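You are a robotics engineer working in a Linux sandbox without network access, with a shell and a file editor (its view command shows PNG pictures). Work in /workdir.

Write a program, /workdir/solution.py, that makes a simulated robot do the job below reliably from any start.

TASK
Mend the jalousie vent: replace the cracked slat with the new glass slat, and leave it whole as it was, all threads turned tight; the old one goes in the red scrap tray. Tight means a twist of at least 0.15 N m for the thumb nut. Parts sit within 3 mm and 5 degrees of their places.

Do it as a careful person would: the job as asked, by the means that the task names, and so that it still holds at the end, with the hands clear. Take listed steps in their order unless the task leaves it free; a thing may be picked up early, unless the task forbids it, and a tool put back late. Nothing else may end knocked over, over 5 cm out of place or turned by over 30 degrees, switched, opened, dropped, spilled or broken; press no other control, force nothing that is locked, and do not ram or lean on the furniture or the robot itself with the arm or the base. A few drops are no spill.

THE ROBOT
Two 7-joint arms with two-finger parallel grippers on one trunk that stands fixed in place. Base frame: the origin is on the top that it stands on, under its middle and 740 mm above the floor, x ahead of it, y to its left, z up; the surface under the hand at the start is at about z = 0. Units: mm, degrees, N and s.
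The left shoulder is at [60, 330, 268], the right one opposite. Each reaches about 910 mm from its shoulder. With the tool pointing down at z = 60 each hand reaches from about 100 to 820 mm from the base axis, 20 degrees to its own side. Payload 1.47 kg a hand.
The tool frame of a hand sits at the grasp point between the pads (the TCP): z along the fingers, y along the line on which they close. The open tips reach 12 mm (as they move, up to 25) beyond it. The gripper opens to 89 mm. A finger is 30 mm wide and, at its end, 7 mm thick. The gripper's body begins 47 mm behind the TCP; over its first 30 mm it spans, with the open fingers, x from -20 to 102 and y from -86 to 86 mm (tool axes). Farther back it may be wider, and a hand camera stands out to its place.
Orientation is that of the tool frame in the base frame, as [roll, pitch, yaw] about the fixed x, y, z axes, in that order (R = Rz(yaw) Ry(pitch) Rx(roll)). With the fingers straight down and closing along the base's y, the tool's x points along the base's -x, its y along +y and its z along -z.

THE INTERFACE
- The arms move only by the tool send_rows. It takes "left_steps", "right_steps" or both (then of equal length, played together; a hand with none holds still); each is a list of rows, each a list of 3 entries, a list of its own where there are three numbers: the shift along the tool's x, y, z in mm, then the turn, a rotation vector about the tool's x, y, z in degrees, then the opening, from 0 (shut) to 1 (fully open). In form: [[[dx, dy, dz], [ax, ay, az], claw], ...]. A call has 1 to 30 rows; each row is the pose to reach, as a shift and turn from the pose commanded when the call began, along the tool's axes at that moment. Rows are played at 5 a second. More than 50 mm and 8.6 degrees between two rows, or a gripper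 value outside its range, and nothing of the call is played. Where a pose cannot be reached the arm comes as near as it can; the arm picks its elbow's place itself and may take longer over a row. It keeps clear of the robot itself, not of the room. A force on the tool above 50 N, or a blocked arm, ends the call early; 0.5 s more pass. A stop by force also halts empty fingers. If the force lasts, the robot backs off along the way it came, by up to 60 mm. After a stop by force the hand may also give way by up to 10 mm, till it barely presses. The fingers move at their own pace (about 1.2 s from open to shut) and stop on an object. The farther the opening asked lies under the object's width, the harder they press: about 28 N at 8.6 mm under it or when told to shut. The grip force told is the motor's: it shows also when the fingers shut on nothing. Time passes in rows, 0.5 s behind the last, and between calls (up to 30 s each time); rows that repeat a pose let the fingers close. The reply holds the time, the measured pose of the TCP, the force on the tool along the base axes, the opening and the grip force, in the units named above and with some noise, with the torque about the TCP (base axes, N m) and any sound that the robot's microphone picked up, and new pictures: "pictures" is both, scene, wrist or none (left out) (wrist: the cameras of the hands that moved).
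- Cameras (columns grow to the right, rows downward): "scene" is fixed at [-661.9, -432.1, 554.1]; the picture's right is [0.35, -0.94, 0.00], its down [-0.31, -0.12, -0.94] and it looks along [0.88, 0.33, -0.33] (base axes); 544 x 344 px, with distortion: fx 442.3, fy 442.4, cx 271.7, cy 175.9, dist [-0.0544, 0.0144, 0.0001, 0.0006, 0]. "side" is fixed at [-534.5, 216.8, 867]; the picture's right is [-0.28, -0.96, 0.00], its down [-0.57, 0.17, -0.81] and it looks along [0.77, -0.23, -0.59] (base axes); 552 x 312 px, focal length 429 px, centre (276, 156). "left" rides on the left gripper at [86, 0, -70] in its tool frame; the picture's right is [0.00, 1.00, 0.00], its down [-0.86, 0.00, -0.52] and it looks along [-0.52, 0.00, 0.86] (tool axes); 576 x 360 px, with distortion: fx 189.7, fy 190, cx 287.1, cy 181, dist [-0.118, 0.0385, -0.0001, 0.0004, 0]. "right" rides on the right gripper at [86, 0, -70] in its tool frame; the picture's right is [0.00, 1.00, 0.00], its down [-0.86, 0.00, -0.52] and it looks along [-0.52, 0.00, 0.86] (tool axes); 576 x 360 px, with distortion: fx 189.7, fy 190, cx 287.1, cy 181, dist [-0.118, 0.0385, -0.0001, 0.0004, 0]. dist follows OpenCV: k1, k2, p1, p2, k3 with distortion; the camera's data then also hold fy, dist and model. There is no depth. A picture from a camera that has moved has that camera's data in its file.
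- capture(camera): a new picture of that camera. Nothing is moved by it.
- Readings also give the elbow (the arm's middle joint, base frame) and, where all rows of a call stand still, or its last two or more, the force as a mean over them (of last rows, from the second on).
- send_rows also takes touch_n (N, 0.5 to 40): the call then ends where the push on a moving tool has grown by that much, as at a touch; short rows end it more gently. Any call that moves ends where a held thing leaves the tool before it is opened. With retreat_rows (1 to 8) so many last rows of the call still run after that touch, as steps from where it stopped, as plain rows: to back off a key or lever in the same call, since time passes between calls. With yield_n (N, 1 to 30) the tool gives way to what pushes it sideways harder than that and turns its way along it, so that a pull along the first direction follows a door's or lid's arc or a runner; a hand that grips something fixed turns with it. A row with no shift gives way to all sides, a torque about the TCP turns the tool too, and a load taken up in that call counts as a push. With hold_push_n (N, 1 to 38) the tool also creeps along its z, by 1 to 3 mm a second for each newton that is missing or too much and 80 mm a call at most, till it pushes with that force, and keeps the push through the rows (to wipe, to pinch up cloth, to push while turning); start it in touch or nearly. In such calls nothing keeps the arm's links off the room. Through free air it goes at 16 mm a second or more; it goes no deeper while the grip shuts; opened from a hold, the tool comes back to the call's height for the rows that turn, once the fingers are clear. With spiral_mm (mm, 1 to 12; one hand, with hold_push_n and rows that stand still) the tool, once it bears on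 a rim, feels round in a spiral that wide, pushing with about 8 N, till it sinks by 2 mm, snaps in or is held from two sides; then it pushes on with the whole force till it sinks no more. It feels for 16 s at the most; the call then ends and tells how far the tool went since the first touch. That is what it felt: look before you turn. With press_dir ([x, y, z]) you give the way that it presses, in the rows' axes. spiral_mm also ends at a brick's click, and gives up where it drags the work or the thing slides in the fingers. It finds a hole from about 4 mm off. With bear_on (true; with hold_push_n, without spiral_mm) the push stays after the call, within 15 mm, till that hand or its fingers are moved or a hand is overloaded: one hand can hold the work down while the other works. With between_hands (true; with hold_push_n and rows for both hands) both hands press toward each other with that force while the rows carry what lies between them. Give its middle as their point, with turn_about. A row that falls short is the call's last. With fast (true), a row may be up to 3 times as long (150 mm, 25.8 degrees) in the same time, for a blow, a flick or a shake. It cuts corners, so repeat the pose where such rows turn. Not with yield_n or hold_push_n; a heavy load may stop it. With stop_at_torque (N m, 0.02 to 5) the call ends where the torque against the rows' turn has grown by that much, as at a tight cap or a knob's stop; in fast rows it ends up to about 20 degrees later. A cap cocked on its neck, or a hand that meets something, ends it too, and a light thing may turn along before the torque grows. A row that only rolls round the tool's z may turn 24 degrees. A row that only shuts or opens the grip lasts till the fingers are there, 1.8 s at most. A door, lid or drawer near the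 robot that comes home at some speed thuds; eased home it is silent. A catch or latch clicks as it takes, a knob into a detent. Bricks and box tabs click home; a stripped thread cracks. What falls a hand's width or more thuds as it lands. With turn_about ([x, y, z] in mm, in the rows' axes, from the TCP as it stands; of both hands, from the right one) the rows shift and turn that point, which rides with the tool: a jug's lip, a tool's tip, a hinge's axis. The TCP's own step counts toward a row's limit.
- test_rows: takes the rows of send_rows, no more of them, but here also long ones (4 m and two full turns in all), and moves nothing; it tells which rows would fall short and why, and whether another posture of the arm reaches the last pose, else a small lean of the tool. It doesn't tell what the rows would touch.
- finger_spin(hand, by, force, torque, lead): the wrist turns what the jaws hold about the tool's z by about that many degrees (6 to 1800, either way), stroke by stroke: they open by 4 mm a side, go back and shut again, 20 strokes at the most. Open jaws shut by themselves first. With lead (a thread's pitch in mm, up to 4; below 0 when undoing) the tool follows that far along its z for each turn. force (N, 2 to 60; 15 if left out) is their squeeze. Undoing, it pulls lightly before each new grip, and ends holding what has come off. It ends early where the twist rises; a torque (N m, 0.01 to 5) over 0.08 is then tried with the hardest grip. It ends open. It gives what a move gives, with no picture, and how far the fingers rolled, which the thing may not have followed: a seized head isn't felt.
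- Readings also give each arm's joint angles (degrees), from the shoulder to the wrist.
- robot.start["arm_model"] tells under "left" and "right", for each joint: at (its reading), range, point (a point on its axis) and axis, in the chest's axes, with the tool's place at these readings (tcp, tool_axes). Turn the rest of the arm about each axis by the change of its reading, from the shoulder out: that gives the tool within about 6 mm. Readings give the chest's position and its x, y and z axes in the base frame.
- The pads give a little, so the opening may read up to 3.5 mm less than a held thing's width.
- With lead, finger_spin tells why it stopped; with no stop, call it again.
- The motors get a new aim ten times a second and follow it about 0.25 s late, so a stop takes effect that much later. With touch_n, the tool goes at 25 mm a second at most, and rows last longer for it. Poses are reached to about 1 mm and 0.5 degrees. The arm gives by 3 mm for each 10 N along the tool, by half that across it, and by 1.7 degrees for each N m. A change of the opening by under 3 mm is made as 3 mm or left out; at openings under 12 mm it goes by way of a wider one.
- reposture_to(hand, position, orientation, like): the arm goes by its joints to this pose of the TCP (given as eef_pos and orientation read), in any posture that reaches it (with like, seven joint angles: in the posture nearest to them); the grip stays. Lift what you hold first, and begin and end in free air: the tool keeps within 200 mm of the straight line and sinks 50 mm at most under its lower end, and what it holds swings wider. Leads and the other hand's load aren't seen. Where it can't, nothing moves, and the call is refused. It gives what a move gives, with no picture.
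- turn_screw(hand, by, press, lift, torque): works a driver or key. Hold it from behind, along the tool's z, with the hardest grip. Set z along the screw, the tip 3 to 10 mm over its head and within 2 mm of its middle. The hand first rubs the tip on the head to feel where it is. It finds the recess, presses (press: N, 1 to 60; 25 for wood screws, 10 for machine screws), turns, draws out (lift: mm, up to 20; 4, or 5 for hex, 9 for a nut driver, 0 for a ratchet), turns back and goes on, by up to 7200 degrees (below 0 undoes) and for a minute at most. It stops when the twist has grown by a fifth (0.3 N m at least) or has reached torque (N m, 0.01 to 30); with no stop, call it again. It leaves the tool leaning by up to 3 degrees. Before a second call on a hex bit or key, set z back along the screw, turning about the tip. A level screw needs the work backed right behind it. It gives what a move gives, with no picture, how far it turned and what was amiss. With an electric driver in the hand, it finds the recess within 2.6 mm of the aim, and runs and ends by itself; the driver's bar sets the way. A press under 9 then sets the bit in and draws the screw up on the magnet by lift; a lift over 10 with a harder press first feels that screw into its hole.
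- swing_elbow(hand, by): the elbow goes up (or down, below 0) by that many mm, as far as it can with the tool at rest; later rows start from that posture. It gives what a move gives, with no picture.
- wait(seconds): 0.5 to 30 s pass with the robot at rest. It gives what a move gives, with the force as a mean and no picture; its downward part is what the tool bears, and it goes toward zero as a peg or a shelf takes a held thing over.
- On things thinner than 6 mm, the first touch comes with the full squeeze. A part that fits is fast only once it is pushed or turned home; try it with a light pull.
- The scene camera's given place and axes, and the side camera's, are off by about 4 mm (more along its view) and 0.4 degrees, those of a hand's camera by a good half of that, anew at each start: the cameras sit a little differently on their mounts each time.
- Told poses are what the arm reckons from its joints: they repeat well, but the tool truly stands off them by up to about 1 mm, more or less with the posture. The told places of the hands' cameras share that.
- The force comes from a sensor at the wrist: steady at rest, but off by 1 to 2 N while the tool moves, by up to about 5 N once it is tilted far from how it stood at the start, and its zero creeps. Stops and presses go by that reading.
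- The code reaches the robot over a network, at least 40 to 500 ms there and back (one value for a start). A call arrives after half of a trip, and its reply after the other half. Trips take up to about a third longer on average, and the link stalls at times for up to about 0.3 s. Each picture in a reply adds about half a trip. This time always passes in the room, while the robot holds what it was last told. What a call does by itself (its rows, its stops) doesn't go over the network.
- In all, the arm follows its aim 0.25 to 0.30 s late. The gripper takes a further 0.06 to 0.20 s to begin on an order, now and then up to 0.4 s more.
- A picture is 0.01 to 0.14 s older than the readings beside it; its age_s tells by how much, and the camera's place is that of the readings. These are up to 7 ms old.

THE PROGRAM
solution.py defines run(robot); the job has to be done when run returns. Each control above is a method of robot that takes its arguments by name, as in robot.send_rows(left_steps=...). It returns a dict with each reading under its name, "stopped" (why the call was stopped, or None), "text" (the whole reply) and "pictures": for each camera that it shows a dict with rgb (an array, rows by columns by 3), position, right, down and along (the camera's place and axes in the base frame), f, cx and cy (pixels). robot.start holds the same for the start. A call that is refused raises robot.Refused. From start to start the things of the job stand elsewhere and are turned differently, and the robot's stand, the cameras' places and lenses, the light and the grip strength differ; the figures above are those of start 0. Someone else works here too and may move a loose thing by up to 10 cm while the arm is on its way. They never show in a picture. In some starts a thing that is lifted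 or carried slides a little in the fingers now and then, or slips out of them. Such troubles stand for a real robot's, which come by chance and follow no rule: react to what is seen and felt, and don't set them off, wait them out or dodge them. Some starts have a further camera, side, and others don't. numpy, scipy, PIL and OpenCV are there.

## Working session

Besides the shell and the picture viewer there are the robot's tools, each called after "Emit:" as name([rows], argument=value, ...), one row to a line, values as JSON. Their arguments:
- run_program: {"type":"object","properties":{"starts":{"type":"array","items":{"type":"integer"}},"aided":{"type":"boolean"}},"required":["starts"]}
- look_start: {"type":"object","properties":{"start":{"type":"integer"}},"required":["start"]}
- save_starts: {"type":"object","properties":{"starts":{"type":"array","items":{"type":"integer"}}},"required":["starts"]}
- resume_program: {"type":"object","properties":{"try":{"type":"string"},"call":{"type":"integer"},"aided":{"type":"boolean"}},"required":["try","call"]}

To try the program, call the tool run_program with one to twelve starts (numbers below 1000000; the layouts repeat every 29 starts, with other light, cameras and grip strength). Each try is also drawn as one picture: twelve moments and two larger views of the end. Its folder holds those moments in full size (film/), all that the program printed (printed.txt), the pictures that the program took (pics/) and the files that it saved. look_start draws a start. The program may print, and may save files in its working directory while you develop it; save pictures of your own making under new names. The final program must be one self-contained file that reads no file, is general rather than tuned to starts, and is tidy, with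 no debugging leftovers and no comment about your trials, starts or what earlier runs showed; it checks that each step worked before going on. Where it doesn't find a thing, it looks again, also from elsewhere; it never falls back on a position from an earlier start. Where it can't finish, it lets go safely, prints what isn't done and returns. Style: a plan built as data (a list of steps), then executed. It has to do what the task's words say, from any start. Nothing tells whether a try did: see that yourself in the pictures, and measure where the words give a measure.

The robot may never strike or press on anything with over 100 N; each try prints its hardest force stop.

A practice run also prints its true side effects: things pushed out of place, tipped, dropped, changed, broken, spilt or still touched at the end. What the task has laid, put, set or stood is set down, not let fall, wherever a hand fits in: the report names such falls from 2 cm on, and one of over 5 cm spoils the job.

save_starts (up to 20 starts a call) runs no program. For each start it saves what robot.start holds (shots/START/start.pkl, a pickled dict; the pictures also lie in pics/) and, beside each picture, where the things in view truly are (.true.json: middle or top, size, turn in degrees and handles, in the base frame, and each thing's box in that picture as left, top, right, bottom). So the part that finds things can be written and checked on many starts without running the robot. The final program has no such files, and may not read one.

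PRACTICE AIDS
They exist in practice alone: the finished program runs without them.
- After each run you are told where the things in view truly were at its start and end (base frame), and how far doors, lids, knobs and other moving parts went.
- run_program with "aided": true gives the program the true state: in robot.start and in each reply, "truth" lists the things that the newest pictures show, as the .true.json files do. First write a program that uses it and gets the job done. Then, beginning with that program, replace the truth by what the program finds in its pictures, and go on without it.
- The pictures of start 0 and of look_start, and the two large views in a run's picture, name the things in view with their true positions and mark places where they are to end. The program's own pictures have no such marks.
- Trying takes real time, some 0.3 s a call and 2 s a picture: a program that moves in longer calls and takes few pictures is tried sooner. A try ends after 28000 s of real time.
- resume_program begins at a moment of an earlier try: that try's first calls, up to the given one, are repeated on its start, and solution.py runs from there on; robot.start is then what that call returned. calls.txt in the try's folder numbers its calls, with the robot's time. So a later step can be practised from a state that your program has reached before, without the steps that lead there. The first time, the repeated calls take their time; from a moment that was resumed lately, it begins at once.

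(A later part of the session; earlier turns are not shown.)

```bash
cd /workdir; wc -l solution.py; ls runs | tail -15; python -m py_compile solution.py && echo ok; grep -n -i -E "open\(|truth|trial|start [0-9]|pickle" solution.py | head
```

```text
2181 solution.py
033_start50
033_start53
033_start55
034_start303
034_start304
034_start305
034_start306
034_start307
034_start308
034_start309
034_start310
034_start311
034_start312
034_start313
034_start314
ok
```

View /workdir/runs/034_start305/film.png

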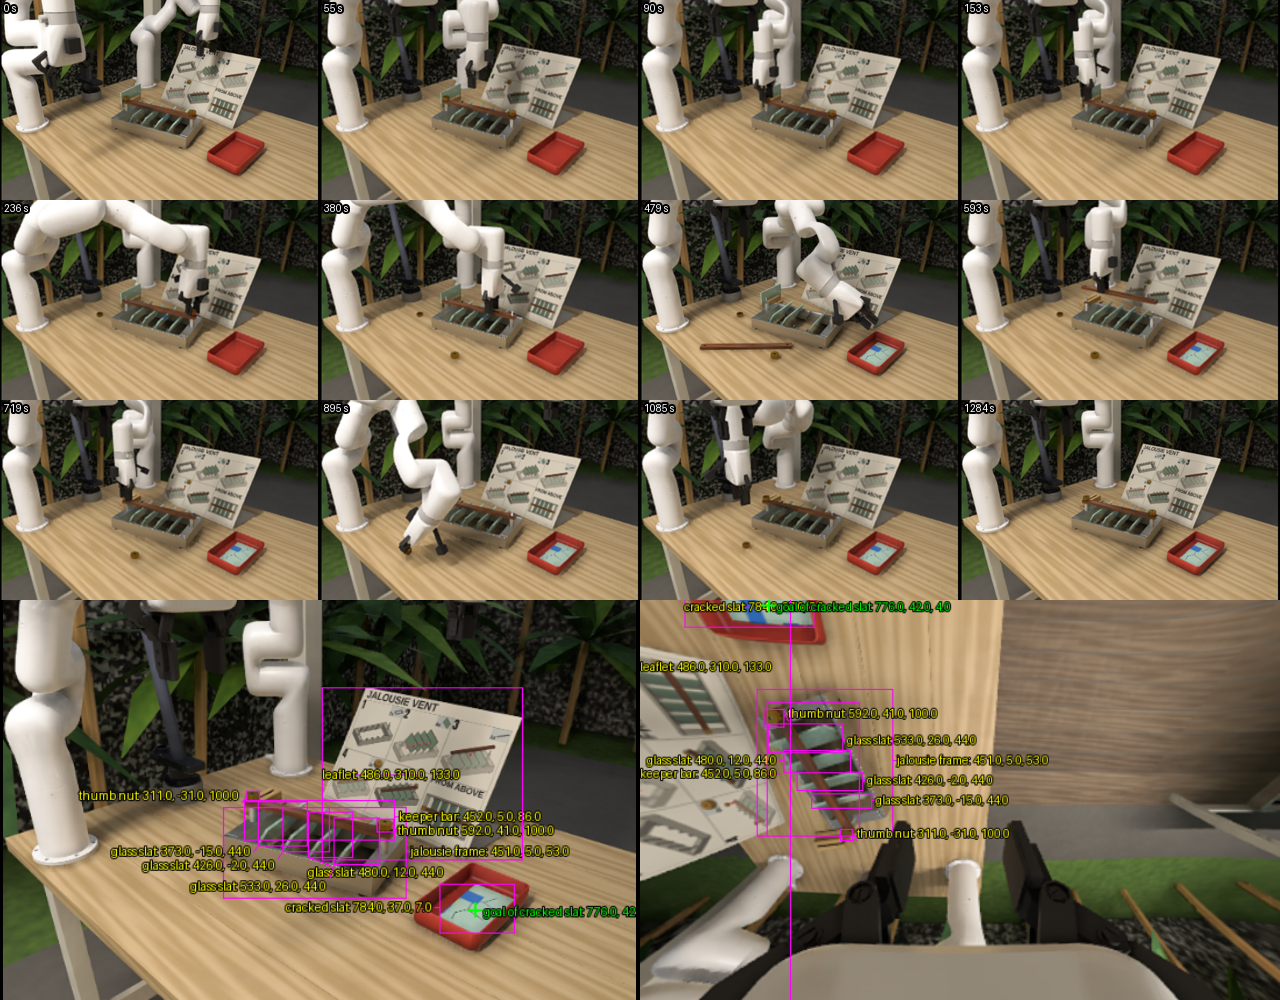

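View /workdir/runs/034_start308/film.png

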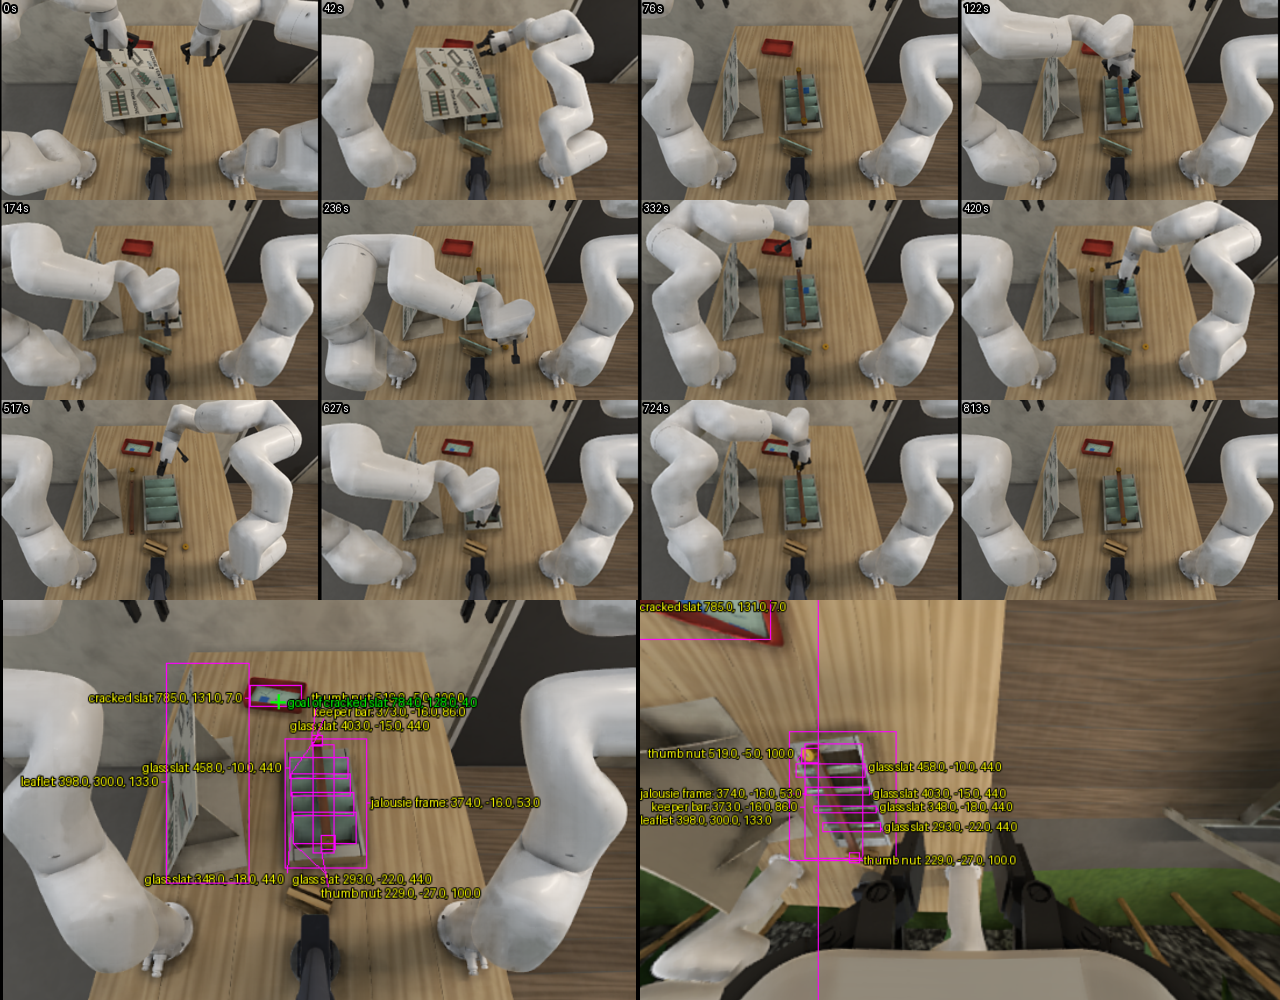

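View /workdir/runs/034_start313/film.png

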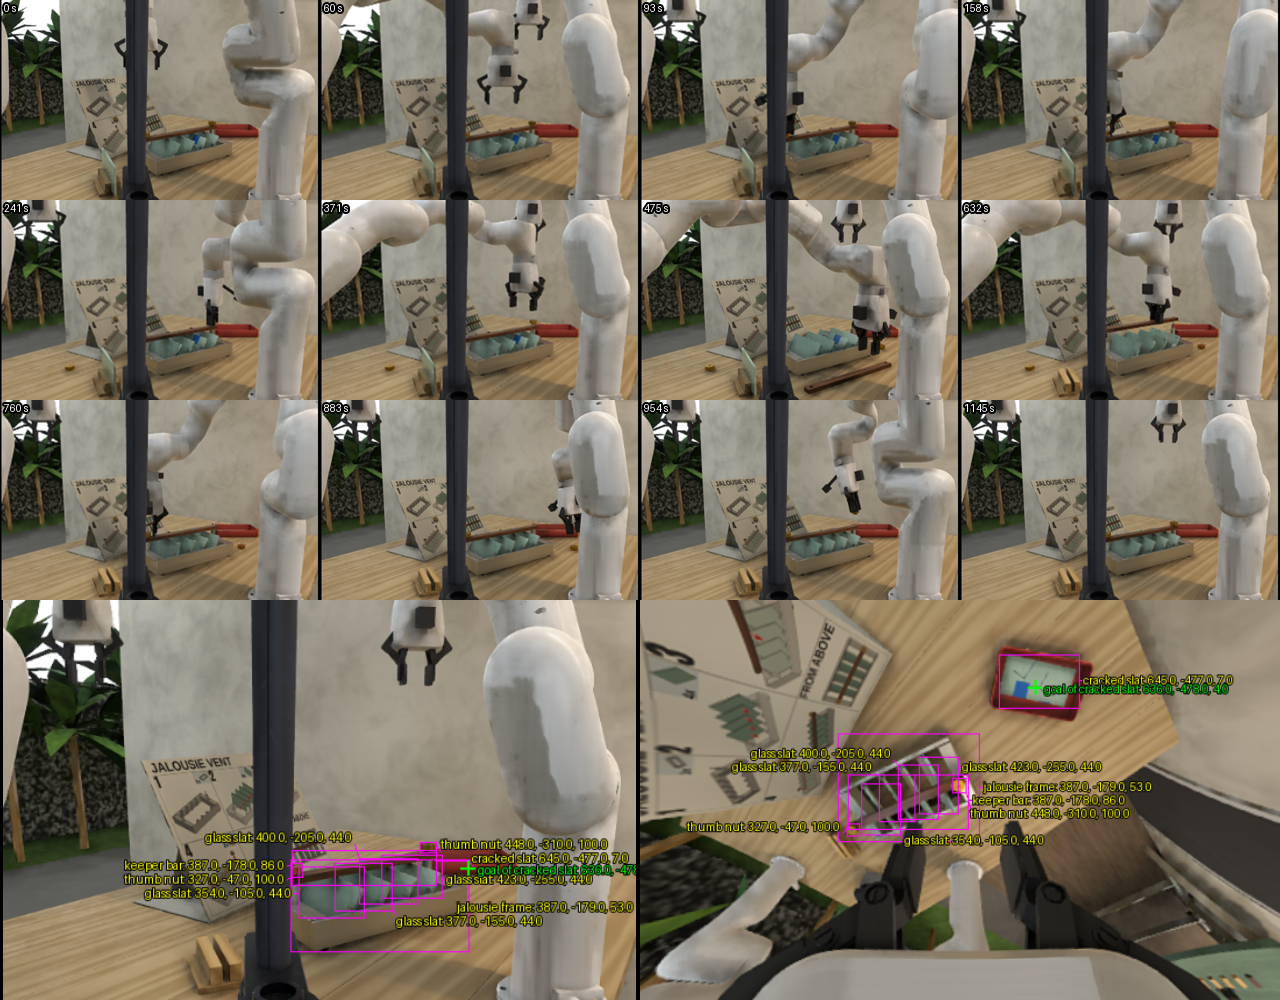

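```bash
cd /workdir; for s in 303 304 305 306 307 308 309 310 311 312 313 314; do echo "== $s"; cat runs/034_start$s/printed.txt | cut -c1-200; done; ls runs/034_start308
```

```text
== 303
find the vent, the new slat and the scrap tray
stand the leaflet up, should it have toppled
find what was hidden
find the cracked slat
undo the first thumb nut
undo the second thumb nut
take the keeper bar off
lay the cracked slat in the scrap tray
  trouble: the cracked slat slipped out of the fingers
  trouble: the jaws shut to 10 mm, not on the cracked slat
fit the new slat
  trouble: the new slat stops 24 mm short of its seat
  trouble: the new slat stops 46 mm short of its seat
  trouble: something is in the way
  trouble: the new slat can't be put there as it was held
put the keeper bar back
tighten the first thumb nut
tighten the second thumb nut
The vent is mended.
== 304
find the vent, the new slat and the scrap tray
stand the leaflet up, should it have toppled
find what was hidden
find the cracked slat
undo the first thumb nut
undo the second thumb nut
take the keeper bar off
lay the cracked slat in the scrap tray
fit the new slat
  trouble: the new slat stops 27 mm short of its seat
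  trouble: the new slat stops 29 mm short of its seat
  trouble: something is in the way
  trouble: the new slat can't be put there as it was held
put the keeper bar back
tighten the first thumb nut
tighten the second thumb nut
The vent is mended.
== 305
find the vent, the new slat and the scrap tray
stand the leaflet up, should it have toppled
find what was hidden
find the cracked slat
undo the first thumb nut
undo the second thumb nut
take the keeper bar off
lay the cracked slat in the scrap tray
fit the new slat
put the keeper bar back
  trouble: something is in the way
  trouble: the keeper bar has moved
tighten the first thumb nut
tighten the second thumb nut
  trouble: the second nut slipped out of the fingers
  trouble: the second nut doesn't lie as it should
  trouble: the second nut can't be put there as it was held
The vent is mended.
== 306
find the vent, the new slat and the scrap tray
stand the leaflet up, should it have toppled
find what was hidden
find the cracked slat
undo the first thumb nut
undo the second thumb nut
take the keeper bar off
lay the cracked slat in the scrap tray
fit the new slat
put the keeper bar back
tighten the first thumb nut
tighten the second thumb nut
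The vent is mended.
== 307
find the vent, the new slat and the scrap tray
stand the leaflet up, should it have toppled
find what was hidden
find the cracked slat
undo the first thumb nut
undo the second thumb nut
take the keeper bar off
lay the cracked slat in the scrap tray
fit the new slat
put the keeper bar back
tighten the first thumb nut
tighten the second thumb nut
The vent is mended.
== 308
find the vent, the new slat and the scrap tray
stand the leaflet up, should it have toppled
find what was hidden
find the cracked slat
undo the first thumb nut
undo the second thumb nut
take the keeper bar off
lay the cracked slat in the scrap tray
fit the new slat
put the keeper bar back
tighten the first thumb nut
tighten the second thumb nut
The vent is mended.
== 309
find the vent, the new slat and the scrap tray
stand the leaflet up, should it have toppled
find what was hidden
find the cracked slat
undo the first thumb nut
undo the second thumb nut
take the keeper bar off
lay the cracked slat in the scrap tray
fit the new slat
put the keeper bar back
tighten the first thumb nut
tighten the second thumb nut
The vent is mended.
== 310
find the vent, the new slat and the scrap tray
stand the leaflet up, should it have toppled
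find what was hidden
find the cracked slat
undo the first thumb nut
undo the second thumb nut
take the keeper bar off
lay the cracked slat in the scrap tray
  trouble: the cracked slat slipped out of the fingers
fit the new slat
put the keeper bar back
tighten the first thumb nut
tighten the second thumb nut
The vent is mended.
== 311
find the vent, the new slat and the scrap tray
stand the leaflet up, should it have toppled
find what was hidden
find the cracked slat
undo the first thumb nut
undo the second thumb nut
take the keeper bar off
lay the cracked slat in the scrap tray
fit the new slat
put the keeper bar back
tighten the first thumb nut
tighten the second thumb nut
The vent is mended.
== 312
find the vent, the new slat and the scrap tray
stand the leaflet up, should it have toppled
find what was hidden
find the cracked slat
undo the first thumb nut
undo the second thumb nut
take the keeper bar off
lay the cracked slat in the scrap tray
fit the new slat
put the keeper bar back
tighten the first thumb nut
tighten the second thumb nut
The vent is mended.
== 313
find the vent, the new slat and the scrap tray
stand the leaflet up, should it have toppled
find what was hidden
find the cracked slat
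undo the first thumb nut
undo the second thumb nut
  trouble: the second nut slipped out of the fingers
take the keeper bar off
lay the cracked slat in the scrap tray
fit the new slat
put the keeper bar back
tighten the first thumb nut
tighten the second thumb nut
  trouble: the second nut stops 18 mm short of its seat
  trouble: the second nut can't be put there as it was held
  trouble: the second nut stops 10 mm short of its seat
  trouble: something is in the way
  trouble: the second nut can't be put there as it was held
The vent is mended.
== 314
find the vent, the new slat and the scrap tray
stand the leaflet up, should it have toppled
find what was hidden
find the cracked slat
undo the first thumb nut
undo the second thumb nut
take the keeper bar off
lay the cracked slat in the scrap tray
fit the new slat
put the keeper bar back
tighten the first thumb nut
  trouble: the first nut has moved
  trouble: the first nut has moved
tighten the second thumb nut
The vent is mended.
calls.txt
film
film.png
pics
printed.txt
solution.py
5-- finger tips 25 mm past TCP for gap<=45; grasp nut with TCP z=120. finger_spin: 180deg strokes, ~11 s each, tool tilt drifts
6:- layout 18: leaflet overhangs frame; trays up to x=910; mast at origin with plate to x~70,z~100
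7-- sim ~2 s real per robot-second (resume replays cost the same). KEEP PRINTS SHORT. Arm IK = min-norm pseudo-inverse; near J7 limit elbow swings wildly -> keep |J7|<150
8-- own strokes with send_rows (24deg roll rows) undo nut fine with opening 20/89 (22 N)
9-- far trays (up to 877 from nearest shoulder) need outward-tilted tool / special grasp
10-- multi-start run_program calls run in PARALLEL (2 starts took same 12 min as one). dev/lib1.py = cmd-tracking experiment lib; runs/006_* have log.pkl (pics) + trace.pkl (rows, joints)
11-- servo stiction ~0.5mm, pose error up to 1.6mm; rows that fall short leave cmd pose != measured (reply text 'out of reach'); 'stopped: held thing left the tool' on slips (bar slipped once on lift, fell back on studs)
12-- room post behind left arm (start 15: left elbow at (-54,419,528) hit it) -> keep elbows forward. Frame/tray displacement is not reported as side effect
--
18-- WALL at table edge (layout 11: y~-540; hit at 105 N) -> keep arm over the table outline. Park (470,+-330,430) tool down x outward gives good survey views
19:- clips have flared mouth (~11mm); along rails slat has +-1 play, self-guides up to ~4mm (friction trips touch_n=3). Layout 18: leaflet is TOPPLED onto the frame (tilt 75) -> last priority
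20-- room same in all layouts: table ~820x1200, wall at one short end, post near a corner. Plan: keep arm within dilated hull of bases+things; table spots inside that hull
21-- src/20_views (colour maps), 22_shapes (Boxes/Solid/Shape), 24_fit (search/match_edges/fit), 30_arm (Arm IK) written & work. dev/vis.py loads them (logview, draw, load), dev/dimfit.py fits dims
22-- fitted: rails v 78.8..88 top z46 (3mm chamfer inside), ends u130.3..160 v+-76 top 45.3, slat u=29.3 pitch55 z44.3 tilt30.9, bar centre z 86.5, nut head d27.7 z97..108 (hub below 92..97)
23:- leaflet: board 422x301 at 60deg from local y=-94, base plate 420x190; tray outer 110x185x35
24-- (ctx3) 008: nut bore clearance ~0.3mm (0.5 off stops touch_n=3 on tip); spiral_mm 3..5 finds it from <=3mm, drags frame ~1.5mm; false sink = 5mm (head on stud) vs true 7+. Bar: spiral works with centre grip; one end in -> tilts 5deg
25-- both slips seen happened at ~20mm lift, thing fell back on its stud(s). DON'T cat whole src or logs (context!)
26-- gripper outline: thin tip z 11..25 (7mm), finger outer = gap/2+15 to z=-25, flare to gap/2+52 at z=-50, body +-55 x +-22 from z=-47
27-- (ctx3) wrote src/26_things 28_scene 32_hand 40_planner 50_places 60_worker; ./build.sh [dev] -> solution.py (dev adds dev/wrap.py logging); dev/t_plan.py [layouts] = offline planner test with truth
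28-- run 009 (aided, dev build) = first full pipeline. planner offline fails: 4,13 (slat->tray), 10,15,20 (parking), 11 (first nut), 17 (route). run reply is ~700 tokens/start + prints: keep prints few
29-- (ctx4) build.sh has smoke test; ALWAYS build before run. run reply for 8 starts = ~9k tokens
--
```

```bash
cd /workdir; cmp solution.py runs/034_start308/solution.py && echo same; grep -i -c -E "leant|blocked" runs/034_start*/calls.txt; head -5 runs/034_start308/calls.txt | cut -c1-200
```

```text
same
runs/034_start303/calls.txt:0
runs/034_start304/calls.txt:0
runs/034_start305/calls.txt:0
runs/034_start306/calls.txt:0
runs/034_start307/calls.txt:0
runs/034_start308/calls.txt:0
runs/034_start309/calls.txt:0
runs/034_start310/calls.txt:0
runs/034_start311/calls.txt:0
runs/034_start312/calls.txt:0
runs/034_start313/calls.txt:0
runs/034_start314/calls.txt:0
1 1.0 s send_rows
2 2.9 s send_rows
3 6.5 s reposture_to
4 10.1 s reposture_to
5 10.3 s capture
```

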